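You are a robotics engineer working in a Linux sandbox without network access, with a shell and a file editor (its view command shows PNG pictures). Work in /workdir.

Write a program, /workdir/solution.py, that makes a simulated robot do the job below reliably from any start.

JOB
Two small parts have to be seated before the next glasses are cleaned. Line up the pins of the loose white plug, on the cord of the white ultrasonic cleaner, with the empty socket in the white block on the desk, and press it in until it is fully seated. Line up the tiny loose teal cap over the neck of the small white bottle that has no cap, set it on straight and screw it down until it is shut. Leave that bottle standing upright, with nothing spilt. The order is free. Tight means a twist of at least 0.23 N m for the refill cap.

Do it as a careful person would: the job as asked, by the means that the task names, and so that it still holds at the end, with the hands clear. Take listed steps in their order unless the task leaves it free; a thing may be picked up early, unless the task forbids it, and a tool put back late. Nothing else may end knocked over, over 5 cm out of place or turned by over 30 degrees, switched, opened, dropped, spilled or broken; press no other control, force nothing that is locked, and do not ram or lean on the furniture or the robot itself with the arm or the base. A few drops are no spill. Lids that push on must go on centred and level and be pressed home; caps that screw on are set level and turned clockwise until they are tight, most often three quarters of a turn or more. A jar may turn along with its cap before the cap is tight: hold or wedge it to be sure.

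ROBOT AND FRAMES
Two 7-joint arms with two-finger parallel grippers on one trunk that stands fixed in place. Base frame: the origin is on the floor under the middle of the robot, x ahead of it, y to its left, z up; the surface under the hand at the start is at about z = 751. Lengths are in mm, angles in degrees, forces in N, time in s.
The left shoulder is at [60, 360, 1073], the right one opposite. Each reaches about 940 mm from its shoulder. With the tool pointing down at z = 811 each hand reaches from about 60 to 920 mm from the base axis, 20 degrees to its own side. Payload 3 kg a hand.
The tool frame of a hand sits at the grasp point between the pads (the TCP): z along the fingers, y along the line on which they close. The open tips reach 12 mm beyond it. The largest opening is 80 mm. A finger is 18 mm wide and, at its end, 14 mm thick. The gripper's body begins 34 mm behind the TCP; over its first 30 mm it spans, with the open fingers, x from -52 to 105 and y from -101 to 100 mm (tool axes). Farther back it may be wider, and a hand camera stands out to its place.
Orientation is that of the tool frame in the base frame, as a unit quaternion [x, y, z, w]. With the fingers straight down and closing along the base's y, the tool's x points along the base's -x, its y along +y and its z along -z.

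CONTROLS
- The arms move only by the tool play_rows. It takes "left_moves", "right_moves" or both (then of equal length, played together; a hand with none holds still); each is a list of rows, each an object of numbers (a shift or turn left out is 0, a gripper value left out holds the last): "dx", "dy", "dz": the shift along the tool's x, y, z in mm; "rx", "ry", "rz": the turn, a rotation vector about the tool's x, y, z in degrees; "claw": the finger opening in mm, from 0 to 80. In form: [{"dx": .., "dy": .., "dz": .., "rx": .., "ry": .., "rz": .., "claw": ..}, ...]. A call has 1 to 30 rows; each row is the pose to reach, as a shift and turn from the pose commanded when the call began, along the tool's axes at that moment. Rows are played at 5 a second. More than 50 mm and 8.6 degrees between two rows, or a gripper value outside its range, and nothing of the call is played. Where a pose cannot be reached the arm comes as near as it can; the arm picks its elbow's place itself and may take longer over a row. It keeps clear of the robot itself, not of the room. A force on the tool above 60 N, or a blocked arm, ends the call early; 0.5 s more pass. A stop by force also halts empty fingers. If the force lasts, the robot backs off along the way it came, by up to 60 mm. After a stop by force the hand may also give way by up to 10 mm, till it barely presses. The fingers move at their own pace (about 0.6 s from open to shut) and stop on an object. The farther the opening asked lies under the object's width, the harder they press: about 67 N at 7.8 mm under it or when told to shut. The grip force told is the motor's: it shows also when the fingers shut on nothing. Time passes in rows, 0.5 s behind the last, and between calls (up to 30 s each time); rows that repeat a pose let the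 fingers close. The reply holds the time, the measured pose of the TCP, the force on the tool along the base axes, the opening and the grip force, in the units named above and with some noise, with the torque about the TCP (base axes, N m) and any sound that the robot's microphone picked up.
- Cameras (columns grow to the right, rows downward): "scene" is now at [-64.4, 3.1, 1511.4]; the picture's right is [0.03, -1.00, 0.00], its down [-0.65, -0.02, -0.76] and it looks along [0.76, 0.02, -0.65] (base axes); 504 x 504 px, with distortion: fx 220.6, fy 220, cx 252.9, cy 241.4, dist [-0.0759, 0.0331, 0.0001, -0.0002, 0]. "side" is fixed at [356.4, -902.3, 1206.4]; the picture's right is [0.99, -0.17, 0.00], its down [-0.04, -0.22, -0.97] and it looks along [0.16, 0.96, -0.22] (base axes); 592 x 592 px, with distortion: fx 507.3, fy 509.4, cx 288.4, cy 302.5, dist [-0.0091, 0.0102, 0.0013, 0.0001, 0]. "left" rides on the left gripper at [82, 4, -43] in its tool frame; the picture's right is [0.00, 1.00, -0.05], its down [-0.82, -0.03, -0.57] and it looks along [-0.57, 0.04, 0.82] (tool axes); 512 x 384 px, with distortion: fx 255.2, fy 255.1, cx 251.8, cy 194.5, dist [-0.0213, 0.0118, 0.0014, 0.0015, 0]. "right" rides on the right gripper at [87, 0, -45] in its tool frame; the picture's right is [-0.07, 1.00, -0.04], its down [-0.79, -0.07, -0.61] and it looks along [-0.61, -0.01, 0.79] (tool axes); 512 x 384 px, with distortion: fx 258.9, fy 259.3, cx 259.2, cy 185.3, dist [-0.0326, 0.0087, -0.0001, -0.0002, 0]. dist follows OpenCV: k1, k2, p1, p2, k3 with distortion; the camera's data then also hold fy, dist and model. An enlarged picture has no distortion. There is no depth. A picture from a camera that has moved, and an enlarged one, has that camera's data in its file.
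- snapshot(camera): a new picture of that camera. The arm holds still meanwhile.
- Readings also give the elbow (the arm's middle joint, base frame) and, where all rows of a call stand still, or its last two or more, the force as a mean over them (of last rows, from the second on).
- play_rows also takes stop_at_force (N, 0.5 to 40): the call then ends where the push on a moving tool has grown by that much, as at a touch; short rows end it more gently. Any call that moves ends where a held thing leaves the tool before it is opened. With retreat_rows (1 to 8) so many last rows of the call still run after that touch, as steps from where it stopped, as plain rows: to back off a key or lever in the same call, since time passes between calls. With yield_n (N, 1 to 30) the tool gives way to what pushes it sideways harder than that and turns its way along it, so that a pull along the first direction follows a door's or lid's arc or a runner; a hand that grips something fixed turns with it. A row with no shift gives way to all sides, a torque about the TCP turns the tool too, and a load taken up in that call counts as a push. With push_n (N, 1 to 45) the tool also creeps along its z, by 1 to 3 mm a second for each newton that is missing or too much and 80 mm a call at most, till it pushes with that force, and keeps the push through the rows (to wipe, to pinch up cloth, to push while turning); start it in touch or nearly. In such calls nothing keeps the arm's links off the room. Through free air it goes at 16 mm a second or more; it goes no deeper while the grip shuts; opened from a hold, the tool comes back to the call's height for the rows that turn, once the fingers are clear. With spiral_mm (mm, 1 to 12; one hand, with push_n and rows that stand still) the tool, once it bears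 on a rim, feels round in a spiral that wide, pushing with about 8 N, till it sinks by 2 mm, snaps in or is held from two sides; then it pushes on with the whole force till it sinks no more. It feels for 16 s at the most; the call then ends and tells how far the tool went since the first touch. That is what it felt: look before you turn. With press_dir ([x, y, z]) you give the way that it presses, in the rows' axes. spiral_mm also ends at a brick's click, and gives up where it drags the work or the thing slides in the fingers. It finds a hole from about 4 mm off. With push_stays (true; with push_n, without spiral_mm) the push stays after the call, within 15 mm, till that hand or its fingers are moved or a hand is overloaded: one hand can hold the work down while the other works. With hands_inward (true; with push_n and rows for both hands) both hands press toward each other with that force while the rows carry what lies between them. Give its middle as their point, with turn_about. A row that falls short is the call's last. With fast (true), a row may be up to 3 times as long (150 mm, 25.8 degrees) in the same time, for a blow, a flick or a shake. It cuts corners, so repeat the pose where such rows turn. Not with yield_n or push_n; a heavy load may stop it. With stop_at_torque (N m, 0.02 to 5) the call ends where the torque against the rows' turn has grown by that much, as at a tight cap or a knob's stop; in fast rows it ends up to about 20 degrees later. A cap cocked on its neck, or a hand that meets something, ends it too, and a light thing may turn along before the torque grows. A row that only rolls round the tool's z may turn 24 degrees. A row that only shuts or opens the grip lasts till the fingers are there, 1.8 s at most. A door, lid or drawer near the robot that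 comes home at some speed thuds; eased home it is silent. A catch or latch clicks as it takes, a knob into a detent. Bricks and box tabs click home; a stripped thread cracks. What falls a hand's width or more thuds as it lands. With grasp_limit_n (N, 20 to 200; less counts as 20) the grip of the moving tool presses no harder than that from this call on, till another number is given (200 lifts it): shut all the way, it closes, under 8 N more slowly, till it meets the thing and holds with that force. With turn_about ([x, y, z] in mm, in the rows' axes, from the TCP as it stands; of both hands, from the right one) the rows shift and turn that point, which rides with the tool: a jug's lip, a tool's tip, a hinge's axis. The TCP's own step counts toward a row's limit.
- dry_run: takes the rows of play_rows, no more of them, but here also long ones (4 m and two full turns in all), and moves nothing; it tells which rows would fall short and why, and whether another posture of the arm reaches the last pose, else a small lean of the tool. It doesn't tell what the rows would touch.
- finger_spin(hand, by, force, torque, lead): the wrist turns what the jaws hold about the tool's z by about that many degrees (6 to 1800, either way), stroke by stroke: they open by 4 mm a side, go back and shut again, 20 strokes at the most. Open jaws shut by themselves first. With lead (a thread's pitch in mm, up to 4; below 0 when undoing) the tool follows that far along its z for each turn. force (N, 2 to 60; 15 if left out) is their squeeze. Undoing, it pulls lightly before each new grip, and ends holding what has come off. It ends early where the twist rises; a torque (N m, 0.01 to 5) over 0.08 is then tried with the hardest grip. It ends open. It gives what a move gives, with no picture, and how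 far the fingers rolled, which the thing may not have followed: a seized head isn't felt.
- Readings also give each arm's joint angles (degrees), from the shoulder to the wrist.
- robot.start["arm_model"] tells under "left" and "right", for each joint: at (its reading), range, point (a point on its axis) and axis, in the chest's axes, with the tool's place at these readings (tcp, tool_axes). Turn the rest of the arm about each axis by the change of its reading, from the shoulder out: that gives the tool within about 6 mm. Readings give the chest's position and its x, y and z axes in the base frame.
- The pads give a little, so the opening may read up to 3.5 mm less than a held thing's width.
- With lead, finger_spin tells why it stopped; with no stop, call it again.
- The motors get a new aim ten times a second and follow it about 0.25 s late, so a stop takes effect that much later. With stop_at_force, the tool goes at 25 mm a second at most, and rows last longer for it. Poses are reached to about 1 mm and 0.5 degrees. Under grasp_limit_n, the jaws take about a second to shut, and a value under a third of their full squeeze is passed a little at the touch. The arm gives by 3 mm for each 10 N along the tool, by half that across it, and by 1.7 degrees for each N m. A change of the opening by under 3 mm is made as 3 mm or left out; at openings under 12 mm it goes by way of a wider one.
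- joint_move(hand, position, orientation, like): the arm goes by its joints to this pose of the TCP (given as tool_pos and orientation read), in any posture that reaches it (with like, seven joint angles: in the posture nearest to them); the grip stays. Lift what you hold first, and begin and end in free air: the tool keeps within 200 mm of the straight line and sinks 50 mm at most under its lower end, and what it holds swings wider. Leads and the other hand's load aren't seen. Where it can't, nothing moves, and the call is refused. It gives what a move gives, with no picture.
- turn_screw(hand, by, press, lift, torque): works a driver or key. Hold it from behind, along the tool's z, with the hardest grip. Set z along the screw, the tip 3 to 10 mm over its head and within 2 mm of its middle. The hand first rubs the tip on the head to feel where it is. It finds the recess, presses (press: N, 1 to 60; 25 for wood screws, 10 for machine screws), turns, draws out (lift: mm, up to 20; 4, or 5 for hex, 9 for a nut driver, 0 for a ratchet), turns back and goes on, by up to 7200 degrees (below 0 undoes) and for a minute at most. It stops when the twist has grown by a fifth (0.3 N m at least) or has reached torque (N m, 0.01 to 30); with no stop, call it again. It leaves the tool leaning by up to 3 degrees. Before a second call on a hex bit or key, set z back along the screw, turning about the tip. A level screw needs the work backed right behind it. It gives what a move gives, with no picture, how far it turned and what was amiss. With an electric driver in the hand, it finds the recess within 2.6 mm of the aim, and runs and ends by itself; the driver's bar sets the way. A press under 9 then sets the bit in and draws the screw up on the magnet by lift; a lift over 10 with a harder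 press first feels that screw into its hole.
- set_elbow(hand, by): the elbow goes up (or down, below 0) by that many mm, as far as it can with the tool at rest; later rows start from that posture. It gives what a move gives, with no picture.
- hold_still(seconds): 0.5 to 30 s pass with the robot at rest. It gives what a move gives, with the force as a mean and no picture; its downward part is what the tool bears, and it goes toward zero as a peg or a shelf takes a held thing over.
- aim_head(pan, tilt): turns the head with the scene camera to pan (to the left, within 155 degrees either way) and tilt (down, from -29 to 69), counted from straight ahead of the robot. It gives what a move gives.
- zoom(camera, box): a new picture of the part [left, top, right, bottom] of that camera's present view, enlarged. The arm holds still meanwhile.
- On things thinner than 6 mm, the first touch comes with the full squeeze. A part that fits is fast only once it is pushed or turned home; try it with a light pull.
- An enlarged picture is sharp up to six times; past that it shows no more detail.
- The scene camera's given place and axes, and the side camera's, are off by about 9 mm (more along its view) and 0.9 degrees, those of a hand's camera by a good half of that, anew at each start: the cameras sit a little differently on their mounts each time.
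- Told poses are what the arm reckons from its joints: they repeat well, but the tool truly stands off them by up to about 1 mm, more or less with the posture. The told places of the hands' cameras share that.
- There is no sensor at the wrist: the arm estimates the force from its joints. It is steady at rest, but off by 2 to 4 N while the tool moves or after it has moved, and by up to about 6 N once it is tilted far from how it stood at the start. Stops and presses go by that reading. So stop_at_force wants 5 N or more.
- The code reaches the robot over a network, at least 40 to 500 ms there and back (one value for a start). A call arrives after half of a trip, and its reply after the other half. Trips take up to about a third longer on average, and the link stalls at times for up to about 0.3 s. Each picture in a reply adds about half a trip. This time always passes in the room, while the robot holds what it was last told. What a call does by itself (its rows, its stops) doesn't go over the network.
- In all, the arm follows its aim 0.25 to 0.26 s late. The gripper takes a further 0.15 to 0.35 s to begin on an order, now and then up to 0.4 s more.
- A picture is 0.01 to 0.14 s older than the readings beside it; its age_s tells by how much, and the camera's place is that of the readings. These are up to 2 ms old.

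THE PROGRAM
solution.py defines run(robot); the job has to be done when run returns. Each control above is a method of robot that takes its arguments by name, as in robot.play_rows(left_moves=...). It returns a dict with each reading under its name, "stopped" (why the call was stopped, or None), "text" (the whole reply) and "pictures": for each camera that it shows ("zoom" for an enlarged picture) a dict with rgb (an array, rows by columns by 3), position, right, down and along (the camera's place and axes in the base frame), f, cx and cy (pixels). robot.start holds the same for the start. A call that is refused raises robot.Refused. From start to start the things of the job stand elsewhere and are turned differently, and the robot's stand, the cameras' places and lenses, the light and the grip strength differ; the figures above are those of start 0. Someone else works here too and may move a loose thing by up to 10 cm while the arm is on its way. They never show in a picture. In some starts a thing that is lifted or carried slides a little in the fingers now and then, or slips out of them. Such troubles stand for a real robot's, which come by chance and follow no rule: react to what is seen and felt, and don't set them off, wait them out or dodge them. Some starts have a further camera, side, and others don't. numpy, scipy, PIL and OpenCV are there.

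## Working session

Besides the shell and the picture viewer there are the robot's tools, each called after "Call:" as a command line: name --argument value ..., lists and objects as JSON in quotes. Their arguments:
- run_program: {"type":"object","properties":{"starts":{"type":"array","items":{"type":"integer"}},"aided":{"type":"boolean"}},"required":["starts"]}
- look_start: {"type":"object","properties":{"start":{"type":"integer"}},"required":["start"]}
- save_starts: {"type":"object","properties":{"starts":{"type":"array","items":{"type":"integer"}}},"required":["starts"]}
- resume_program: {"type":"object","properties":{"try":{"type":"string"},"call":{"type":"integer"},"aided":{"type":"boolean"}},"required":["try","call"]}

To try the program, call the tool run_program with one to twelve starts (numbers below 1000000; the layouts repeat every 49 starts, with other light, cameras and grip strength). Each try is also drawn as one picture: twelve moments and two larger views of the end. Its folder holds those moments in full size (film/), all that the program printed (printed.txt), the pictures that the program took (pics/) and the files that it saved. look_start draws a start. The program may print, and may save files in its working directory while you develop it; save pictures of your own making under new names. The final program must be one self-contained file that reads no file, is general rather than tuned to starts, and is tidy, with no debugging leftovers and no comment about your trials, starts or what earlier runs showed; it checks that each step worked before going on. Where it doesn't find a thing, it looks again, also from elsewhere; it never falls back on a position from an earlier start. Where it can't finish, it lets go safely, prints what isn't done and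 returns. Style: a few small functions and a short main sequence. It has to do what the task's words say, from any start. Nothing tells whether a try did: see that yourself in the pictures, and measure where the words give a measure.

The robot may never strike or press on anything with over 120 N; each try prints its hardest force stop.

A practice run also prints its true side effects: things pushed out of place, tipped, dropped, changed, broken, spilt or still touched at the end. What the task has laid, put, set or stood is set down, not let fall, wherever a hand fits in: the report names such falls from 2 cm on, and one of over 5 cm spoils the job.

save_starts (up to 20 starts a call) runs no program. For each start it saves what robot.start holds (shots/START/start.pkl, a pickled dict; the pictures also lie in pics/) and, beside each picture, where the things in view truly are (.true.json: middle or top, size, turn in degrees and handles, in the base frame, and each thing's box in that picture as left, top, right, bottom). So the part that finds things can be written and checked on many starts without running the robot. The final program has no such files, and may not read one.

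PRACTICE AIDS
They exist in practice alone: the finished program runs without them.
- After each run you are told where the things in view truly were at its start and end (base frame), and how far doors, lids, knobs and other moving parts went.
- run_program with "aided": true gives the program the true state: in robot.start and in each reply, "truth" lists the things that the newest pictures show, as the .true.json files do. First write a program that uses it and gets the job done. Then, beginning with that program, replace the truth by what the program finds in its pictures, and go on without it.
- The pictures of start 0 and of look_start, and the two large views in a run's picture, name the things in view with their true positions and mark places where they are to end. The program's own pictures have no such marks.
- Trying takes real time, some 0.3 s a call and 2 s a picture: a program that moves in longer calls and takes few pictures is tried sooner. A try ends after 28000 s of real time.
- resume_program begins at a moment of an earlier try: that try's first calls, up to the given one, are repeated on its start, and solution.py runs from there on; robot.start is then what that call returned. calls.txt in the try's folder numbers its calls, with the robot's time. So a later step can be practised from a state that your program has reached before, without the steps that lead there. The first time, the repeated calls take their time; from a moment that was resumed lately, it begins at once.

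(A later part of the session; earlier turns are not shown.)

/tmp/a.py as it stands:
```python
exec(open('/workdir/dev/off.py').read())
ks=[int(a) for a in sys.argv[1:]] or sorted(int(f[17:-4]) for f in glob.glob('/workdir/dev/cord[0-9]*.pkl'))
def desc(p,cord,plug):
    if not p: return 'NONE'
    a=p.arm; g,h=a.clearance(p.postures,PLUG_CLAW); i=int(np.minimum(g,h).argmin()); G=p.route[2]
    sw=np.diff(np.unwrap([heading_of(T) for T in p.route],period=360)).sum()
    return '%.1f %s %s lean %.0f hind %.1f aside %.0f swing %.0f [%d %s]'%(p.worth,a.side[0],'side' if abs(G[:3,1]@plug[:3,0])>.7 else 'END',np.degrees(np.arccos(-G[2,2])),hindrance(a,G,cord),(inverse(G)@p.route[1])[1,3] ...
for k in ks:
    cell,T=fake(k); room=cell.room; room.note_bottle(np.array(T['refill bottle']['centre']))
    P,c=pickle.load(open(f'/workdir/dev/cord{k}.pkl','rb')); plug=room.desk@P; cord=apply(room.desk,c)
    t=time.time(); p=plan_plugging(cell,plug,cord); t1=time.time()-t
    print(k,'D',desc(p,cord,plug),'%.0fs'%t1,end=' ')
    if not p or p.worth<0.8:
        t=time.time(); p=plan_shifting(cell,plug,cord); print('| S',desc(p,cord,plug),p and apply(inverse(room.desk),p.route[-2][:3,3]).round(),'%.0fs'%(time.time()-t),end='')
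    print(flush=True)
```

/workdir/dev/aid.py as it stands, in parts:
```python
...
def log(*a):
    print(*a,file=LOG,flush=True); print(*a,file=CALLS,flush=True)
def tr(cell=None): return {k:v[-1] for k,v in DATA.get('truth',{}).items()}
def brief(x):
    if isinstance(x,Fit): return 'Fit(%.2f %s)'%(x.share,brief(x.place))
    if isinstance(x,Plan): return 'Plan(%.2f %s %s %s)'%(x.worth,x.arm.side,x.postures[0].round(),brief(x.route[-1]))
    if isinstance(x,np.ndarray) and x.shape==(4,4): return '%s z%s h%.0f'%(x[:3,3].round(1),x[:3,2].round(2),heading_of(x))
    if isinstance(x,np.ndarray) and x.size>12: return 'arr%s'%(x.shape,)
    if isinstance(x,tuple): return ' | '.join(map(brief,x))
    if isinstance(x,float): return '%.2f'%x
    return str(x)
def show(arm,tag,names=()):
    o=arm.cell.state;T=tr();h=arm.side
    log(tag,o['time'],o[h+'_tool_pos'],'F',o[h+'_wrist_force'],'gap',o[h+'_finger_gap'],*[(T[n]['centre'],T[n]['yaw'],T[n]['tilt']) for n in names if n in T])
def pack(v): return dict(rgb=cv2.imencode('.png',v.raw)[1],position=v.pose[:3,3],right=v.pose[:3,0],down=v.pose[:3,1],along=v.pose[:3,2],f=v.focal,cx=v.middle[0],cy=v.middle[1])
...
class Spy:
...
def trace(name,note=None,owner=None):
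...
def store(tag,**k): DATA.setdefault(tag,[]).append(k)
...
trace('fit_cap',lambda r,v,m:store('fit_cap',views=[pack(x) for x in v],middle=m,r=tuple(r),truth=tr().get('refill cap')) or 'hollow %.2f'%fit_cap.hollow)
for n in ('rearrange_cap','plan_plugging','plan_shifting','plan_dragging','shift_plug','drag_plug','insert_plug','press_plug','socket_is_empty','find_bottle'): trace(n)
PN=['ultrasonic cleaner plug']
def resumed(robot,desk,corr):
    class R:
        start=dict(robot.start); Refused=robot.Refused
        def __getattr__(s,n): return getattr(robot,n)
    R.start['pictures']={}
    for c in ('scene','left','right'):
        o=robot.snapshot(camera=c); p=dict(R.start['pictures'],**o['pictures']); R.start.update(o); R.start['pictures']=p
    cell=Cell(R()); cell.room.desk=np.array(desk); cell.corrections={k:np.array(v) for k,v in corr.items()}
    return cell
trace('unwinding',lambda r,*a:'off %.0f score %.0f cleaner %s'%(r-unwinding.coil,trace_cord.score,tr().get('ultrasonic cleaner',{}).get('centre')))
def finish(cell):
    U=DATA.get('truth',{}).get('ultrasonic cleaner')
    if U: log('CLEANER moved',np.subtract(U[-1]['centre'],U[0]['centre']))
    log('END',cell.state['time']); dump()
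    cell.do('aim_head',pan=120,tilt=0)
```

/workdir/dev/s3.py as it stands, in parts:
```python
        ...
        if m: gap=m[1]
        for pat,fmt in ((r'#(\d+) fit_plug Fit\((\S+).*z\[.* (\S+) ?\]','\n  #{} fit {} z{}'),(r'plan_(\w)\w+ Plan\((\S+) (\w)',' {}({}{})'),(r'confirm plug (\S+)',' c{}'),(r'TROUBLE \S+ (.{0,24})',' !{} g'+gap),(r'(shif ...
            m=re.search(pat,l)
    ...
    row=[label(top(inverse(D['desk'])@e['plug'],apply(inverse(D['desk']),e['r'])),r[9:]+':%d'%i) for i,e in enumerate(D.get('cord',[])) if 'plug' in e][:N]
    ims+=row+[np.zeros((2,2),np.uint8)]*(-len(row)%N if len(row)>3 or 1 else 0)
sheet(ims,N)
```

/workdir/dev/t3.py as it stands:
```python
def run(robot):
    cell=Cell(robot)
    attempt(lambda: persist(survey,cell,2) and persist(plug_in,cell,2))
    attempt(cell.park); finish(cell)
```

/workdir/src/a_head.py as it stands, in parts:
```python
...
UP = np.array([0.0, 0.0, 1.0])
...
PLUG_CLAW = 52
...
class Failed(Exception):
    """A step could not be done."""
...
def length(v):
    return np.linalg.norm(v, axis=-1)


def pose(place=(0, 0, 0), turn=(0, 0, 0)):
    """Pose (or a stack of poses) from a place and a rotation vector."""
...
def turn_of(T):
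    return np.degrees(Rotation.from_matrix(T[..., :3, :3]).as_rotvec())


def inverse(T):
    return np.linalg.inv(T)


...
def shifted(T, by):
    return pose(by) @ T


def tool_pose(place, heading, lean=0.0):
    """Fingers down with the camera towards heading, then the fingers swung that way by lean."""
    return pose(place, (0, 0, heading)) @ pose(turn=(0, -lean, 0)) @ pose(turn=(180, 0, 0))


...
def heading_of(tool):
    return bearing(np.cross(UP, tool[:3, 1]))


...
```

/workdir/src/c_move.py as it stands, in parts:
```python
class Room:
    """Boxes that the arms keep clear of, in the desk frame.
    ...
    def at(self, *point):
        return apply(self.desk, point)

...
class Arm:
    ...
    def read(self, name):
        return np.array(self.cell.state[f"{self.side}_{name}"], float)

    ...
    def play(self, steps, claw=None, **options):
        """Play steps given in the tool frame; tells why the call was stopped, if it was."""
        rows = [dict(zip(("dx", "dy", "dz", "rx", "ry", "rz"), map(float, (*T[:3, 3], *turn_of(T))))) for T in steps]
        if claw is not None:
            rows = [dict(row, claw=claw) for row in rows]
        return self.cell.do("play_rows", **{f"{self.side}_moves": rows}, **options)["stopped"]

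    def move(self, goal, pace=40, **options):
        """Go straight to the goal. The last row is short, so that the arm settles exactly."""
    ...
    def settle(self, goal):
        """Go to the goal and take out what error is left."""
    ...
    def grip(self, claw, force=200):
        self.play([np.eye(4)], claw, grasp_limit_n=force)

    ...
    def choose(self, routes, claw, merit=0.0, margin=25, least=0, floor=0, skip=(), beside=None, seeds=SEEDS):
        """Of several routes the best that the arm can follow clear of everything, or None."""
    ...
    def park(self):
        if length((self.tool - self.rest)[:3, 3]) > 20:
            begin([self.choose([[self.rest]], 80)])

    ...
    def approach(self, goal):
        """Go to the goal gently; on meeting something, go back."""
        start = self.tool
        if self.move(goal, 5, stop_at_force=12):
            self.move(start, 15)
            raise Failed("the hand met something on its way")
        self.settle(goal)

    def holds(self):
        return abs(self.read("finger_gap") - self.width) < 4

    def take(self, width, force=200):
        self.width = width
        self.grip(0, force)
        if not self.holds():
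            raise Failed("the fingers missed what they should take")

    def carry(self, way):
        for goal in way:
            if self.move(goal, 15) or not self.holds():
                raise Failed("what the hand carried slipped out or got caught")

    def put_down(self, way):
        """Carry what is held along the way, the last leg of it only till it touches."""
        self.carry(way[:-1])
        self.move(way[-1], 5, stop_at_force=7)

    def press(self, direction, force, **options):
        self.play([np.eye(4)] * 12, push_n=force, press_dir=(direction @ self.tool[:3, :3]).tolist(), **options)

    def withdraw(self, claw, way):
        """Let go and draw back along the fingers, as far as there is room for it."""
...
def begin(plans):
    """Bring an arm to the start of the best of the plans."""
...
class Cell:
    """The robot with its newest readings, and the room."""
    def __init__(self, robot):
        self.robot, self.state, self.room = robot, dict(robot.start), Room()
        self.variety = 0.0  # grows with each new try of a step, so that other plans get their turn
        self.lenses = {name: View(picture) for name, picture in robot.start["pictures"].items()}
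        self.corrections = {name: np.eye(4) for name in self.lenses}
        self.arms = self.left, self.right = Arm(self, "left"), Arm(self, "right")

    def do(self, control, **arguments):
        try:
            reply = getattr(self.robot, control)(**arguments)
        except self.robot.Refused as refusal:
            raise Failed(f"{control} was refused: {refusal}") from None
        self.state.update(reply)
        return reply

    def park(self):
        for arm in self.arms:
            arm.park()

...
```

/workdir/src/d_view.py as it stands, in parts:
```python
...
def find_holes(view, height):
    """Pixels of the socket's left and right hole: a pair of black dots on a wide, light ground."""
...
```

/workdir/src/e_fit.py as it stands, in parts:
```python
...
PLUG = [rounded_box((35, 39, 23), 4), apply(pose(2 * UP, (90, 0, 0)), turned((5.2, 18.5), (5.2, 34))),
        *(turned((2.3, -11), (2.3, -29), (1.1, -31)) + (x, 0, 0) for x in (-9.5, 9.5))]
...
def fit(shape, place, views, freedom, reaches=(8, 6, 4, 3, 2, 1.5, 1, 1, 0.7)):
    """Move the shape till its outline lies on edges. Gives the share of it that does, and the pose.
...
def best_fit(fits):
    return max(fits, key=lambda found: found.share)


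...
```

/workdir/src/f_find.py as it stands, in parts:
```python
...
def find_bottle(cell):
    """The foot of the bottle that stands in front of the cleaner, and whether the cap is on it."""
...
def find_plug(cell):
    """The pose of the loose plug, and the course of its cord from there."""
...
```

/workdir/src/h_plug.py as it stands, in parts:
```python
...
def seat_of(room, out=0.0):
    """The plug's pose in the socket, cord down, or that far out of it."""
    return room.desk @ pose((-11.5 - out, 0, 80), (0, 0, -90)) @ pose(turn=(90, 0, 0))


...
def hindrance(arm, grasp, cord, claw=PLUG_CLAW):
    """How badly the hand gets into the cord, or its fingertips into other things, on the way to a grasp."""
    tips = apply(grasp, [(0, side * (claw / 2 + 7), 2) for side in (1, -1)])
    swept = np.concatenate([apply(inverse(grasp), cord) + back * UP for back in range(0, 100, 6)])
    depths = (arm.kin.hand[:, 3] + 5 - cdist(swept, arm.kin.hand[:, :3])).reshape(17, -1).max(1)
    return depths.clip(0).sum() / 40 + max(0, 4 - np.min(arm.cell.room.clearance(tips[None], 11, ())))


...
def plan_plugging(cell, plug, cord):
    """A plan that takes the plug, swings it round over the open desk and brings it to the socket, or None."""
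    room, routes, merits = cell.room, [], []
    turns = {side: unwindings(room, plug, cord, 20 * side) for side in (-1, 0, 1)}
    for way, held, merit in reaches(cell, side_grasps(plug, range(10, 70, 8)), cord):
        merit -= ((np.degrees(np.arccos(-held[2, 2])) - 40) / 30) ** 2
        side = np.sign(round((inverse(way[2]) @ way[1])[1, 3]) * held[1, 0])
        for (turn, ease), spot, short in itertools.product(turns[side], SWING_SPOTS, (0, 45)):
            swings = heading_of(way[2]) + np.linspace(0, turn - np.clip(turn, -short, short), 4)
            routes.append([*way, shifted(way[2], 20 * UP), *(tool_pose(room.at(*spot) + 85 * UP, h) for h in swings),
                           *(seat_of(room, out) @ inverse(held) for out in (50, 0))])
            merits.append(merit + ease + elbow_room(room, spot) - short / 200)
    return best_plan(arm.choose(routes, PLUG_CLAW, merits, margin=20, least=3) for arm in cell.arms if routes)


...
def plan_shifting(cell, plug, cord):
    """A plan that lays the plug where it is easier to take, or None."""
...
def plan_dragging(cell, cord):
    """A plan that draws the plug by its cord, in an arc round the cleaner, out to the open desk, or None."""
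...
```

```bash
cd /workdir && cat > src/i_plugging.py <<'EOF'
def reach_for_plug(plan, plug):
    """Follow the plan as far as its grasp, looking at the plug twice on the way in case it has moved."""
    _, arm, route, _ = begin([plan])
    arm.grip(PLUG_CLAW)
    seen = plug
    for stops in ([route[1], route[2] @ pose(-32 * UP)], [route[2]]):
        share, seen = fit(PLUG, seen, [arm.view(seen[:3, 3], 55)], (3, 3, 1, 4, 4, 4), (10, 7, 5, 4, 3, 2, 1.5, 1.5))
        moved = (seen - plug)[:3, 3] * (1, 1, 0)
        log('  confirm plug', round(share,2), (seen - plug)[:3, 3], turn_of(inverse(plug) @ seen))  # DEBUG
        if share < 0.55 or length(moved) > 15:
            arm.move(route[0], 15)
            raise Failed("the plug is no longer where it was seen")
        for stop in stops:
            arm.approach(shifted(stop, moved))


def shift_plug(plan, plug):
    """Lay the plug elsewhere, and let it go little by little so that its cord does not fling it."""
    _, arm, route, _ = plan
    reach_for_plug(plan, plug)
    try:
        arm.take(38)
        arm.put_down(route[3:-1])
        for claw in np.arange(arm.read("finger_gap"), PLUG_CLAW, 3.5)[1:]:
            arm.grip(claw)
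    finally:
        arm.withdraw(PLUG_CLAW + 6, 75)


def drag_plug(plan):
    _, arm, route, _ = begin([plan])
    arm.grip(36)
    arm.approach(route[1])
    try:
        arm.take(6.5, 20)
        arm.carry(route[2:-1])
    finally:
        arm.withdraw(36, 75)


def enter_socket(arm, held):
    """Bring the pins of the held plug into the holes, far enough for it to stay there."""
    room, outs = arm.cell.room, np.array([4, 8, 11, 14])

    def gap():
        return (inverse(seat_of(room)) @ arm.tool @ held)[2, 3]

    for _ in range(3):
        plug = arm.tool @ held
        view = arm.view(plug[:3, 3], 42)
        guesses = plug @ pose(turn=[(pitch, roll, 0) for pitch in (0, 15, -15) for roll in (0, 12, -12)])
        share, seen = best_fit(fit(PLUG, guess, [view], (0.5, 3, 3, 5, 4, 1), (6, 5, 4, 3, 2, 1.5, 1.2, 1)) for guess in guesses)
        d = inverse(plug) @ seen; log('  in hand', round(share,2), d[:3, 3], turn_of(d)); store('hand', view=pack(view), plug=plug, seen=seen, truth=tr().get(PN[0]), gap=arm.read('finger_gap'), tool=arm.tool)  # DEBUG
        held = inverse(arm.tool) @ seen
        plan = arm.choose([[seat_of(room, k) @ inverse(held) for k in (50, 27, out)] for out in outs], 44, -outs / 2, seeds=())
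        if not plan:
            raise Failed("the plug has turned in the fingers")
        ready, near, home = plan.route
        arm.settle(near)
        show(arm, '  near', PN + ['socket'])  # DEBUG
        arm.move(home, 2, stop_at_force=8)
        show(arm, '  touch %.1f' % gap(), PN)  # DEBUG
        if gap() > 15.5:
            arm.press(room.desk[:3, 0], 15, spiral_mm=5)
            show(arm, '  spiral %.1f' % gap(), PN)  # DEBUG
        if gap() < 15.5:
            arm.move(shifted(arm.tool, (home - arm.tool)[:3, 3] @ room.desk[:3, 0] * room.desk[:3, 0]), 2, stop_at_force=15)
            show(arm, '  in %.1f' % gap(), PN)  # DEBUG
            return
        arm.carry([ready])
    raise Failed("the pins did not find the holes")


def insert_plug(plan, plug):
    """Carry the plug to the socket and leave it sticking there; failing that, lay it back."""
    _, arm, route, _ = plan
    reach_for_plug(plan, plug)
    try:
        arm.take(38)
        arm.carry(route[3:-1])
        try:
            enter_socket(arm, inverse(route[-2]) @ seat_of(arm.cell.room, 50))
        except Failed:
            arm.put_down(route[-2:1:-1])
            raise
    finally:
        arm.withdraw(PLUG_CLAW, 70)


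def bring_plug(cell):
    """Lay the plug where one grasp can bring it to the socket, if need be, and stick it in."""
    for moves in range(4):
        plug, cord = find_plug(cell)
        cell.right.park()
        direct = plan_plugging(cell, plug, cord)
        shift = None if direct and direct.worth > 0.5 - 1.5 * moves else plan_shifting(cell, plug, cord)
        if shift:
            shift_plug(shift, plug)
        elif direct:
            return insert_plug(direct, plug)
        else:
            drag_plug(plan_dragging(cell, cord))
    raise Failed("the plug could not be laid within reach")


def press_plug(cell):
    """Press the plug home with the tips of the shut fingers, harder each time till it snaps in."""
    room, routes, merits = cell.room, [], []
    inward = room.desk[:3, 0]
    for lean, heading, way_round in itertools.product((85, 75, 65), (0, 15, -15, 30), (1, -1)):
        tip = room.desk @ tool_pose((-23, 0, 80), heading + 90 - 90 * way_round, lean * way_round) @ pose(-12 * UP)
        routes.append([shifted(tip, ahead * inward) for ahead in (-60, 1)])
        merits.append(-((90 - lean) / 20) ** 2 - (heading / 20) ** 2 + way_round / 4)
    _, arm, route, _ = begin([arm.choose(routes, 0, merits, margin=20, least=3) for arm in cell.arms])
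    log('  press with', arm.side, brief(route[0])); gap = lambda: (route[1] - arm.tool)[:3, 3] @ inward - 3  # DEBUG
    arm.grip(0, 20)
    try:
        arm.move(route[1], 3, stop_at_force=6)
        show(arm, '  touch %.1f' % gap(), PN)  # DEBUG
        for force in (18, 30, 40, 45, 45):
            arm.press(inward, force)
            show(arm, '  press %d %.1f' % (force, gap()), PN)  # DEBUG
            if "snap" in cell.sounds:
                return arm.press(inward, force)
            if (arm.tool - route[1])[:3, 3] @ inward > 4:
                raise Failed("the plug is not in the socket")
        arm.move(shifted(arm.tool, 2 * inward))
    finally:
        arm.move(route[0], 10)
        show(arm, '  after', PN + ['socket'])  # DEBUG
        arm.grip(80)


def socket_is_empty(cell):
    cell.park()
    holes = cell.room.at(0, 0, 80)
    return find_holes(cell.view(holes, 70), holes[2]) is not None


def plug_in(cell):
    find_bottle(cell)
    if socket_is_empty(cell):
        cell.sounds = ""
        bring_plug(cell)
    press_plug(cell)
    if "snap" not in cell.sounds or socket_is_empty(cell):
        raise Failed("the plug did not go home")


EOF
python - <<'EOF'
import re
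def sub(f,a,b):
    s=open(f).read(); assert a in s,(f,a); open(f,'w').write(s.replace(a,b))
sub('/workdir/src/h_plug.py','for out in (50, 0))','for out in (50, 11))')
sub('/workdir/src/h_plug.py','SWING_SPOTS, (0, 45))','SWING_SPOTS, (0, 40, 80))')
c='/workdir/src/c_move.py'
sub(c,'- self.width) < 4','- self.width) < 5')
sub(c,'dict(row, claw=claw)','dict(row, claw=float(claw))')
sub(c,'''        self.state.update(reply)
''','''        self.state.update(reply)
        self.sounds += "".join(line for line in reply["text"].splitlines() if line.startswith("heard"))
''')
sub(c,'self.robot, self.state, self.room = robot, dict(robot.start), Room()','self.robot, self.state, self.room, self.sounds = robot, dict(robot.start), Room(), ""')
a='/workdir/dev/aid.py'
s=open(a).read(); s=re.sub(r"trace\('unwinding'.*\n","",s)
s=s.replace("for n in ('rearrange_cap','plan_plugging','plan_shifting',","""def _pd(p,cell,plug,cord):
    if not p: return 'NONE'
    G=p.route[2]; sw=np.diff(np.unwrap([heading_of(T) for T in p.route],period=360)).sum()
    return '{%s l%.0f h%.1f a%.0f w%.0f}'%('side' if abs(G[:3,1]@plug[:3,0])>.7 else 'END',np.degrees(np.arccos(-G[2,2])),hindrance(p.arm,G,cord),(inverse(G)@p.route[1])[1,3],sw)
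trace('plan_plugging',_pd); trace('plan_shifting',_pd)
for n in ('rearrange_cap',""")
s=s.replace("cell=Cell(R()); cell.room.desk=np.array(desk);","cell=Cell(R()); DATA['desk']=cell.room.desk=np.array(desk); DATA['corr']={k:np.array(v) for k,v in corr.items()};")
s=s.replace("def finish(cell):\n","def finish(cell):\n    if cell.room.desk is not None: cell.view(cell.room.at(-200,180,40),380)\n")
open(a,'w').write(s)
sub('/workdir/dev/s3.py',r"""(r'plan_(\w)\w+ Plan\((\S+) (\w)',' {}({}{})')""",r"""(r'plan_(\w)\w+ Plan\((\S+) (\w)',' {}({}{})'),(r'plan_.*(\{.*\})','{}'),(r'heard: (snap|thud)',' *{}*'),(r'in hand (\S+)',' h{}')""")
sub('/workdir/dev/s3.py','N=9','N=8')
sub('/workdir/dev/s3.py',"(-len(row)%N if len(row)>3 or 1 else 0)","0")
EOF
python /tmp/a.py 13 40 4 34; dev/mk.sh dev/t3.py
```

```text
13 D NONE 2s | S 1.6 r side lean 17 hind 0.2 aside 4 swing 29 [0 shelf end#11:36] [-207.  177.   37.] 1s
40 D 1.2 r side lean 34 hind 0.0 aside -0 swing -165 [8 floor#22:17] 8s 
4 D 0.7 r side lean 29 hind 0.0 aside -0 swing -240 [9 block#20:15] 1s | S 1.6 r side lean 41 hind 0.0 aside -0 swing -38 [5 floor#20:25] [-164.  155.   35.] 1s
34 D 0.1 r side lean 40 hind 0.0 aside 0 swing -203 [3 shelf#27:6] 1s | S 1.1 r side lean 44 hind 0.0 aside -0 swing -59 [2 glasses#1:8] [-214.  102.   35.] 1s
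```

Call:
run_program --starts '[18,37,43,0,32,13,28,40]' --aided true

```text
start 18: the program ran to its end; ended at 818 s after 557 calls; force stops 0; side effects: none; picture: runs/047_start18/film.png
truly, at the start (base frame, mm): ultrasonic cleaner plug middle [631.0, 20.0, 764.0], turned -33.0 degrees; socket middle [796.0, -62.0, 822.0], turned -87.0 degrees; refill bottle middle [342.0, 104.0, 794.0], turned -75.0 degrees; keyboard middle [779.0, 270.0, 1032.0], turned -81.0 degrees; cleaner lid middle [587.0, 322.0, 836.0], turned to -0.0 degrees (shut 0.0, open 98.0); cleaner start button middle [529.0, 258.0, 826.0], slid to -0.0 (shut 0.0, open 2.0); ultrasonic cleaner middle [576.0, 321.0, 785.0], turned -87.0 degrees; refill cap middle [507.0, 623.0, 843.0], turned -91.0 degrees; reading glasses middle [730.0, 231.0, 765.0], turned -79.0 degrees; lens brush middle [605.0, 539.0, 750.0], turned 15.0 degrees; monitor screen middle [863.0, 659.0, 1250.0], turned to -0.0 degrees (shut 0.0, open 15.0); reading glasses right temple middle [799.0, 308.0, 764.0], turned to 0.0 degrees (shut 88.0, open 0.0)
truly, at the end (base frame, mm): ultrasonic cleaner plug middle [609.0, -32.0, 761.0], turned -14.0 degrees; socket middle [796.0, -62.0, 822.0], turned -87.0 degrees; refill bottle middle [342.0, 104.0, 794.0], turned -75.0 degrees; refill cap middle [507.0, 623.0, 843.0], turned -91.0 degrees; empty refill bottle middle [507.0, 623.0, 796.0], turned -91.0 degrees
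truly, parts that move: cleaner lid turns from 0 (shut) to 98 (open) degrees: -0 at the start, -0 to -0 on the way, -0 at the end; cleaner start button slides from 0 (shut) to 2 (open) mm: -0 at the start, -0 to -0 on the way, -0 at the end; monitor screen turns from 0 (shut) to 15 (open) degrees: -0 at the start, -0 to -0 on the way, -0 at the end; reading glasses right temple turns from 88 (shut) to 0 (open) degrees: 0 at the start, 0 to 0 on the way, 0 at the end; reading glasses left temple turns from 84 (shut) to 0 (open) degrees: 0 at the start, 0 to 0 on the way, 0 at the end; desk lamp switch slides from 0 (shut) to 2 (open) mm: -0 at the start, -0 to -0 on the way, -0 at the end; top pedestal drawer slides from 0 (shut) to 455 (open) mm: 0 at the start, 0 to 0 on the way, 0 at the end
plug_in, try 1: the plug is no longer where it was seen
plug_in, try 2: the plug could not be laid within reach

start 37: the program ran to its end; ended at 490 s after 327 calls; force stops 0; side effects: none; picture: runs/047_start37/film.png
truly, at the start (base frame, mm): ultrasonic cleaner plug middle [580.0, 35.0, 760.0], turned -104.0 degrees; socket middle [825.0, -130.0, 819.0], turned -86.0 degrees; refill bottle middle [426.0, 176.0, 791.0], turned 172.0 degrees; keyboard middle [797.0, 194.0, 1027.0], turned -84.0 degrees; cleaner lid middle [614.0, 252.0, 832.0], turned to -0.0 degrees (shut 0.0, open 98.0); cleaner start button middle [556.0, 188.0, 823.0], slid to -0.0 (shut 0.0, open 2.0); ultrasonic cleaner middle [603.0, 251.0, 781.0], turned -86.0 degrees; refill cap middle [535.0, 534.0, 840.0], turned -61.0 degrees; refill cap middle [424.0, -40.0, 746.0], turned -30.0 degrees; ultrasonic cleaner cord middle [589.0, 60.0, 778.0]; empty refill bottle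 middle [535.0, 534.0, 792.0], turned -61.0 degrees; reading glasses middle [755.0, 162.0, 762.0], turned -78.0 degrees; lens brush middle [627.0, 499.0, 746.0], turned -66.0 degrees
truly, at the end (base frame, mm): ultrasonic cleaner plug middle [612.0, -3.0, 759.0], turned -111.0 degrees; socket middle [825.0, -130.0, 819.0], turned -86.0 degrees; refill bottle middle [426.0, 176.0, 791.0], turned 172.0 degrees; refill cap middle [535.0, 534.0, 840.0], turned -61.0 degrees; measuring jug middle [337.0, 615.0, 811.0], turned -77.0 degrees; empty refill bottle middle [535.0, 534.0, 792.0], turned -61.0 degrees
truly, parts that move: cleaner lid turns from 0 (shut) to 98 (open) degrees: -0 at the start, -0 to -0 on the way, -0 at the end; cleaner start button slides from 0 (shut) to 2 (open) mm: -0 at the start, -0 to -0 on the way, -0 at the end; reading glasses left temple turns from 84 (shut) to 0 (open) degrees: 0 at the start, 0 to 0 on the way, 0 at the end; reading glasses right temple turns from 88 (shut) to 0 (open) degrees: 0 at the start, 0 to 0 on the way, 0 at the end; monitor screen turns from 0 (shut) to 15 (open) degrees: -0 at the start, -0 to -0 on the way, -0 at the end; desk lamp switch slides from 0 (shut) to 2 (open) mm: -0 at the start, -0 to -0 on the way, -0 at the end; top pedestal drawer slides from 0 (shut) to 455 (open) mm: 0 at the start, 0 to 0 on the way, 0 at the end; computer power button slides from 0 (shut) to 2 (open) mm: -0 at the start, -0 to -0 on the way, -0 at the end
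plug_in, try 1: the plug is no longer where it was seen
plug_in, try 2: the plug is no longer where it was seen

start 43: the program ran to its end; ended at 900 s after 612 calls; force stops 0; side effects: none; picture: runs/047_start43/film.png
truly, at the start (base frame, mm): ultrasonic cleaner plug middle [621.0, -76.0, 780.0], turned -66.0 degrees; socket middle [841.0, -188.0, 837.0], turned -96.0 degrees; refill bottle middle [349.0, -60.0, 809.0], turned 92.0 degrees; cleaner start button middle [627.0, 169.0, 841.0], slid to -0.0 (shut 0.0, open 2.0); cleaner lid middle [694.0, 223.0, 850.0], turned to -0.0 degrees (shut 0.0, open 98.0); keyboard middle [865.0, 136.0, 1047.0], turned -94.0 degrees; ultrasonic cleaner middle [683.0, 224.0, 800.0], turned -96.0 degrees; ultrasonic cleaner cord middle [652.0, -31.0, 785.0]; reading glasses middle [814.0, 111.0, 782.0], turned -88.0 degrees; lens brush middle [744.0, 379.0, 765.0], turned -52.0 degrees; refill cap middle [655.0, 532.0, 858.0], turned -94.0 degrees; refill cap middle [470.0, -45.0, 764.0], turned -80.0 degrees
truly, at the end (base frame, mm): ultrasonic cleaner plug middle [649.0, -65.0, 779.0], turned -55.0 degrees; socket middle [841.0, -188.0, 837.0], turned -96.0 degrees; refill bottle middle [349.0, -60.0, 809.0], turned 92.0 degrees; refill cap middle [655.0, 532.0, 858.0], turned -94.0 degrees; measuring jug middle [534.0, 678.0, 830.0], turned -114.0 degrees
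truly, parts that move: cleaner start button slides from 0 (shut) to 2 (open) mm: -0 at the start, -0 to -0 on the way, -0 at the end; cleaner lid turns from 0 (shut) to 98 (open) degrees: -0 at the start, -0 to -0 on the way, -0 at the end; reading glasses left temple turns from 84 (shut) to 0 (open) degrees: 0 at the start, 0 to 0 on the way, 0 at the end; reading glasses right temple turns from 88 (shut) to 0 (open) degrees: 0 at the start, 0 to 0 on the way, 0 at the end; desk lamp switch slides from 0 (shut) to 2 (open) mm: -0 at the start, -0 to -0 on the way, -0 at the end; top pedestal drawer slides from 0 (shut) to 455 (open) mm: 0 at the start, 0 to 0 on the way, 0 at the end; computer power button slides from 0 (shut) to 2 (open) mm: -0 at the start, -0 to -0 on the way, -0 at the end
plug_in, try 1: the plug could not be laid within reach
plug_in, try 2: the plug could not be laid within reach

start 0: the program ran to its end; ended at 340 s after 224 calls; force stops 0; side effects: none; picture: runs/047_start0/film.png
truly, at the start (base frame, mm): ultrasonic cleaner plug middle [597.0, -12.0, 773.0], turned -139.0 degrees; socket middle [845.0, -198.0, 831.0], turned -86.0 degrees; refill bottle middle [306.0, 183.0, 803.0], turned 168.0 degrees; cleaner lid middle [633.0, 183.0, 845.0], turned to -0.0 degrees (shut 0.0, open 98.0); keyboard middle [834.0, 110.0, 1041.0], turned -95.0 degrees; cleaner start button middle [576.0, 119.0, 835.0], slid to -0.0 (shut 0.0, open 2.0); refill cap middle [555.0, 468.0, 852.0], turned -111.0 degrees; ultrasonic cleaner middle [622.0, 183.0, 794.0], turned -86.0 degrees; ultrasonic cleaner cord middle [656.0, 1.0, 804.0]; refill cap middle [455.0, -96.0, 759.0], turned -89.0 degrees
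truly, at the end (base frame, mm): ultrasonic cleaner plug middle [831.0, -199.0, 831.0], turned -88.0 degrees; socket middle [845.0, -198.0, 831.0], turned -86.0 degrees; refill bottle middle [306.0, 183.0, 803.0], turned 168.0 degrees; refill cap middle [555.0, 468.0, 852.0], turned -111.0 degrees; measuring jug middle [382.0, 492.0, 824.0], turned -65.0 degrees; empty refill bottle middle [555.0, 468.0, 805.0], turned -111.0 degrees
truly, parts that move: cleaner lid turns from 0 (shut) to 98 (open) degrees: -0 at the start, -0 to -0 on the way, -0 at the end; cleaner start button slides from 0 (shut) to 2 (open) mm: -0 at the start, -0 to -0 on the way, -0 at the end; reading glasses left temple turns from 84 (shut) to 0 (open) degrees: 0 at the start, 0 to 0 on the way, 0 at the end; desk lamp switch slides from 0 (shut) to 2 (open) mm: -0 at the start, -0 to -0 on the way, -0 at the end; reading glasses right temple turns from 88 (shut) to 0 (open) degrees: 0 at the start, 0 to 0 on the way, 0 at the end; monitor screen turns from 0 (shut) to 15 (open) degrees: -0 at the start, -0 to -0 on the way, -0 at the end; top pedestal drawer slides from 0 (shut) to 455 (open) mm: 0 at the start, 0 to 0 on the way, 0 at the end; computer power button slides from 0 (shut) to 2 (open) mm: -0 at the start, -0 to -0 on the way, -0 at the end

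start 32: the program ran to its end; ended at 274 s after 194 calls; force stops 0; side effects: none; picture: runs/047_start32/film.png
truly, at the start (base frame, mm): ultrasonic cleaner plug middle [708.0, -14.0, 774.0], turned -153.0 degrees; socket middle [951.0, -277.0, 837.0], turned -96.0 degrees; refill bottle middle [553.0, 68.0, 809.0], turned -103.0 degrees; cleaner start button middle [736.0, 80.0, 841.0], slid to -0.0 (shut 0.0, open 2.0); cleaner lid middle [803.0, 134.0, 850.0], turned to -0.0 degrees (shut 0.0, open 98.0); keyboard middle [979.0, 37.0, 1046.0], turned -91.0 degrees; ultrasonic cleaner middle [792.0, 135.0, 799.0], turned -96.0 degrees; refill cap middle [590.0, -137.0, 764.0], turned -72.0 degrees; ultrasonic cleaner cord middle [766.0, -30.0, 824.0]; refill cap middle [777.0, 437.0, 858.0], turned -81.0 degrees; lens brush middle [850.0, 306.0, 764.0], turned -40.0 degrees
truly, at the end (base frame, mm): ultrasonic cleaner plug middle [714.0, -46.0, 779.0], turned -166.0 degrees; socket middle [951.0, -277.0, 837.0], turned -96.0 degrees; refill bottle middle [553.0, 68.0, 809.0], turned -103.0 degrees; measuring jug middle [619.0, 561.0, 829.0], turned -139.0 degrees
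truly, parts that move: cleaner start button slides from 0 (shut) to 2 (open) mm: -0 at the start, -0 to -0 on the way, -0 at the end; cleaner lid turns from 0 (shut) to 98 (open) degrees: -0 at the start, -0 to -0 on the way, -0 at the end; reading glasses left temple turns from 84 (shut) to 0 (open) degrees: 0 at the start, 0 to 0 on the way, 0 at the end; desk lamp switch slides from 0 (shut) to 2 (open) mm: -0 at the start, -0 to -0 on the way, -0 at the end; top pedestal drawer slides from 0 (shut) to 455 (open) mm: 0 at the start, 0 to 0 on the way, 0 at the end; reading glasses right temple turns from 88 (shut) to 0 (open) degrees: 0 at the start, 0 to 0 on the way, 0 at the end; computer power button slides from 0 (shut) to 2 (open) mm: -0 at the start, -0 to -0 on the way, -0 at the end; monitor screen turns from 0 (shut) to 15 (open) degrees: -0 at the start, -0 to -0 on the way, -0 at the end
plug_in, try 1: the fingers missed what they should take
plug_in, try 2: what the hand carried slipped out or got caught

start 13: the program ran to its end; ended at 903 s after 637 calls; force stops 0; side effects: none; picture: runs/047_start13/film.png
truly, at the start (base frame, mm): ultrasonic cleaner plug middle [746.0, -56.0, 762.0], turned -43.0 degrees; socket middle [909.0, -231.0, 821.0], turned -93.0 degrees; refill bottle middle [535.0, 182.0, 793.0], turned -49.0 degrees; refill cap middle [527.0, -88.0, 748.0], turned -54.0 degrees; cleaner start button middle [679.0, 116.0, 825.0], slid to -0.0 (shut 0.0, open 2.0); cleaner lid middle [743.0, 173.0, 834.0], turned to -0.0 degrees (shut 0.0, open 98.0); refill cap middle [680.0, 480.0, 842.0], turned -110.0 degrees; ultrasonic cleaner middle [732.0, 174.0, 784.0], turned -93.0 degrees; empty refill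 bottle middle [680.0, 480.0, 795.0], turned -110.0 degrees; ultrasonic cleaner cord middle [749.0, -59.0, 771.0]; measuring jug middle [547.0, 569.0, 814.0], turned -93.0 degrees; lens brush middle [749.0, 375.0, 749.0], turned -54.0 degrees
truly, at the end (base frame, mm): ultrasonic cleaner plug middle [725.0, -47.0, 764.0], turned -21.0 degrees; socket middle [909.0, -231.0, 821.0], turned -93.0 degrees; refill bottle middle [535.0, 182.0, 793.0], turned -49.0 degrees; measuring jug middle [547.0, 569.0, 814.0], turned -93.0 degrees
truly, parts that move: cleaner start button slides from 0 (shut) to 2 (open) mm: -0 at the start, -0 to -0 on the way, -0 at the end; cleaner lid turns from 0 (shut) to 98 (open) degrees: -0 at the start, -0 to -0 on the way, -0 at the end; reading glasses left temple turns from 84 (shut) to 0 (open) degrees: 0 at the start, 0 to 0 on the way, 0 at the end; reading glasses right temple turns from 88 (shut) to 0 (open) degrees: 0 at the start, 0 to 0 on the way, 0 at the end; top pedestal drawer slides from 0 (shut) to 455 (open) mm: 0 at the start, 0 to 0 on the way, 0 at the end; computer power button slides from 0 (shut) to 2 (open) mm: -0 at the start, -0 to -0 on the way, -0 at the end
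plug_in, try 1: the plug could not be laid within reach
plug_in, try 2: the plug could not be laid within reach

start 28: the program ran to its end; ended at 741 s after 441 calls; force stops 0; side effects: none; picture: runs/047_start28/film.png
truly, at the start (base frame, mm): ultrasonic cleaner plug middle [786.0, 75.0, 760.0], turned -25.0 degrees; socket middle [921.0, -96.0, 819.0], turned -87.0 degrees; refill bottle middle [417.0, -42.0, 791.0], turned 52.0 degrees; keyboard middle [912.0, 216.0, 1028.0], turned -92.0 degrees; cleaner start button middle [659.0, 227.0, 823.0], slid to -0.0 (shut 0.0, open 2.0); cleaner lid middle [717.0, 290.0, 832.0], turned to -0.0 degrees (shut 0.0, open 98.0); monitor power button middle [993.0, 408.0, 1114.0], slid to -0.0 (shut 0.0, open 2.0); ultrasonic cleaner middle [706.0, 289.0, 781.0], turned -87.0 degrees
truly, at the end (base frame, mm): ultrasonic cleaner plug middle [749.0, 76.0, 762.0], turned -23.0 degrees; socket middle [921.0, -96.0, 819.0], turned -87.0 degrees; refill bottle middle [417.0, -42.0, 791.0], turned 52.0 degrees; refill cap middle [631.0, 584.0, 840.0], turned -100.0 degrees
truly, parts that move: cleaner start button slides from 0 (shut) to 2 (open) mm: -0 at the start, -0 to -0 on the way, -0 at the end; cleaner lid turns from 0 (shut) to 98 (open) degrees: -0 at the start, -0 to -0 on the way, -0 at the end; monitor power button slides from 0 (shut) to 2 (open) mm: -0 at the start, -0 to -0 on the way, -0 at the end; reading glasses left temple turns from 84 (shut) to 0 (open) degrees: 0 at the start, 0 to 0 on the way, 0 at the end; desk lamp switch slides from 0 (shut) to 2 (open) mm: -0 at the start, -0 to -0 on the way, -0 at the end; reading glasses right temple turns from 88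 (shut) to 0 (open) degrees: 0 at the start, 0 to 0 on the way, 0 at the end; top pedestal drawer slides from 0 (shut) to 455 (open) mm: 0 at the start, 0 to 0 on the way, 0 at the end; computer power button slides from 0 (shut) to 2 (open) mm: -0 at the start, -0 to -0 on the way, -0 at the end
plug_in, try 1: what the hand carried slipped out or got caught
plug_in, try 2: what the hand carried slipped out or got caught

start 40: the program ran to its end; ended at 240 s after 152 calls; force stops 2, the hardest at 77 N; side effects: none; picture: runs/047_start40/film.png
truly, at the start (base frame, mm): ultrasonic cleaner plug middle [696.0, 22.0, 773.0], turned 76.0 degrees; socket middle [984.0, -152.0, 830.0], turned -90.0 degrees; refill bottle middle [555.0, 117.0, 802.0], turned 36.0 degrees; cleaner start button middle [739.0, 185.0, 834.0], slid to -0.0 (shut 0.0, open 2.0); cleaner lid middle [801.0, 245.0, 843.0], turned to -0.0 degrees (shut 0.0, open 98.0); ultrasonic cleaner middle [790.0, 245.0, 792.0], turned -90.0 degrees; refill cap middle [607.0, -40.0, 757.0], turned -94.0 degrees; refill cap middle [729.0, 540.0, 851.0], turned -77.0 degrees; keyboard middle [980.0, 173.0, 1040.0], turned -88.0 degrees; empty refill bottle middle [729.0, 540.0, 803.0], turned -77.0 degrees
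truly, at the end (base frame, mm): ultrasonic cleaner plug middle [970.0, -151.0, 830.0], turned -90.0 degrees; socket middle [984.0, -152.0, 830.0], turned -90.0 degrees; refill bottle middle [555.0, 117.0, 802.0], turned 36.0 degrees; measuring jug middle [543.0, 626.0, 822.0], turned -104.0 degrees
truly, parts that move: cleaner start button slides from 0 (shut) to 2 (open) mm: -0 at the start, -0 to -0 on the way, -0 at the end; cleaner lid turns from 0 (shut) to 98 (open) degrees: -0 at the start, -0 to -0 on the way, -0 at the end; reading glasses left temple turns from 84 (shut) to 0 (open) degrees: 0 at the start, 0 to 0 on the way, 0 at the end; desk lamp switch slides from 0 (shut) to 2 (open) mm: -0 at the start, -0 to -0 on the way, -0 at the end; reading glasses right temple turns from 88 (shut) to 0 (open) degrees: 0 at the start, 0 to 0 on the way, 0 at the end; top pedestal drawer slides from 0 (shut) to 455 (open) mm: 0 at the start, 0 to 0 on the way, 0 at the end
```

```bash
cd /workdir; python dev/s3.py 047
```

```text
047_start0:
  #86 fit 0.91 z0.96 p(-2.97r){side l59 h2.1 a0 w75} s(0.88l){END l52 h0.0 a0 w-2} c0.95 c0.95 shift
  #156 fit 0.94 z0.82 p(0.22r){side l1 h1.4 a0 w-329} c0.9 c0.88 h0.94 touch16.6 spiral8.3 in8.3 insert touch10.8 *snap* press
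  cleaner [0. 0. 0.]
047_start13:
  #91 fit 0.96 z0.89 s(1.57r){side l17 h0.2 a4 w29} c0.84 c0.67 shift
  #158 fit 0.91 z0.69 s(0.70l){END l26 h0.0 a0 w54} c0.97 c0.96 shift
  #229 fit 0.91 z0.69 s(0.72l){END l27 h0.0 a-0 w42} c0.94 c0.89 shift
  #296 fit 0.93 z0.69 s(0.69r){END l27 h0.0 a-0 w30} c0.93 c0.91 shift !the plug could not be la g58.2
  #369 fit 0.91 z0.69 s(0.63l){END l26 h0.0 a0 w42} c0.96 c0.94 shift
  #443 fit 0.90 z0.68 s(0.75l){END l26 h0.0 a0 w42} c0.96 c0.93 shift
  #519 fit 0.94 z0.69 s(0.93l){END l27 h0.0 a0 w42} c0.95 c0.92 shift
  #593 fit 0.90 z0.69 s(0.97r){END l26 h0.0 a0 w30} c0.93 c0.92 shift !the plug could not be la g58.2
  cleaner [0. 0. 0.]
047_start18:
  #92 fit 0.94 z0.95 s(1.23r){END l53 h0.0 a0 w-50} c0.95 c0.78 shift s(1.01r){END l49 h0.0 a-0 w-50} c0.98 c0.91 shift s(1.17r){side l7 h0.2 a32 w42} c0.83 c0.5 !the plug is no longer wh g51.6
  #297 fit 0.96 z0.38 s(-0.32l){END l3 h0.0 a0 w39} c0.97 c0.97 shift
  #370 fit 0.96 z0.38 s(-0.39l){END l13 h0.0 a0 w27} c0.98 c0.95 shift
  #441 fit 0.97 z0.38 s(0.15l){END l8 h0.0 a0 w42} c0.97 c0.96 shift
  #511 fit 0.95 z0.39 s(0.40l){END l8 h0.0 a0 w42} c0.96 c0.96 shift !the plug could not be la g58.3
  cleaner [  0. -44.   0.]
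047_start28:
  #98 fit 0.95 z0.9 s(0.90r){side l26 h0.1 a0 w29} c0.88 c0.68 shift
  #175 fit 0.93 z0.59 s(-0.09l){END l7 h0.0 a0 w42} c0.93 c0.96 !what the hand carried sl g58.2
  #251 fit 0.92 z0.64 s(-0.48l){END l10 h0.0 a0 w42} c0.94 c0.96 shift
  #325 fit 0.95 z0.65 s(-0.74l){END l10 h0.0 a0 w30} c0.93 c0.96 shift
  #399 fit 0.93 z0.56 s(-0.12l){END l5 h0.0 a0 w54} c0.95 c0.97 !what the hand carried sl g58.4
  cleaner [0. 0. 0.]
047_start32:
  #89 fit 0.96 z0.71 s(-4.66r){side l55 h3.6 a0 w20} c0.94 c0.92 !the fingers missed what  g58.2
  #157 fit 0.95 z0.72 p(-4.28r){side l56 h0.0 a0 w118} s(-2.12r){END l37 h0.0 a0 w2} c0.92 c0.94 !what the hand carried sl g58.2
  cleaner [1. 0. 0.]
047_start37:
  #93 fit 0.94 z0.88 p(-1.75l){side l14 h0.6 a-56 w31} s(1.02l){END l45 h0.0 a0 w-14} c0.86 c0.85 shift
  #160 fit 0.93 z0.88 p(-0.95r){side l7 h0.7 a48 w-343} c0.87 c0.54 !the plug is no longer wh g52.0
  #229 fit 0.94 z0.89 p(-0.12r){side l7 h0.6 a44 w22} s(1.31l){END l46 h0.0 a0 w-38} c0.87 c0.84 shift
  #298 fit 0.92 z0.88 p(0.15r){side l6 h0.5 a40 w27} c0.9 c0.47 !the plug is no longer wh g52.0
  cleaner [0. 0. 0.]
047_start40: p(1.13r){side l35 h0.0 a0 w-167} c0.97 c0.98 h0.95 touch13.7 in13.7 insert touch11.7 *snap* press
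  cleaner [0. 0. 0.]
047_start43: s(1.54r){END l48 h0.0 a0 w54} c0.96 c0.95 shift
  #153 fit 0.94 z0.7 s(1.54r){END l31 h0.0 a-0 w42} c0.94 c0.87 shift
  #220 fit 0.93 z0.7 s(1.55r){END l30 h0.0 a0 w42} c0.92 c0.87 shift
  #288 fit 0.93 z0.7 s(1.55r){END l30 h0.0 a0 w42} c0.94 c0.88 shift !the plug could not be la g58.3
  #363 fit 0.94 z0.69 s(1.57r){END l31 h0.0 a0 w42} c0.95 c0.88 shift
  #429 fit 0.95 z0.86 s(1.18l){END l43 h0.0 a-0 w54} c0.98 c0.96 shift
  #502 fit 0.94 z0.7 s(1.59r){END l28 h0.0 a0 w30} c0.9 c0.84 shift
  #570 fit 0.94 z0.69 s(1.58r){END l30 h0.0 a0 w42} c0.95 c0.89 shift !the plug could not be la g58.3
  cleaner [0. 0. 0.]
```

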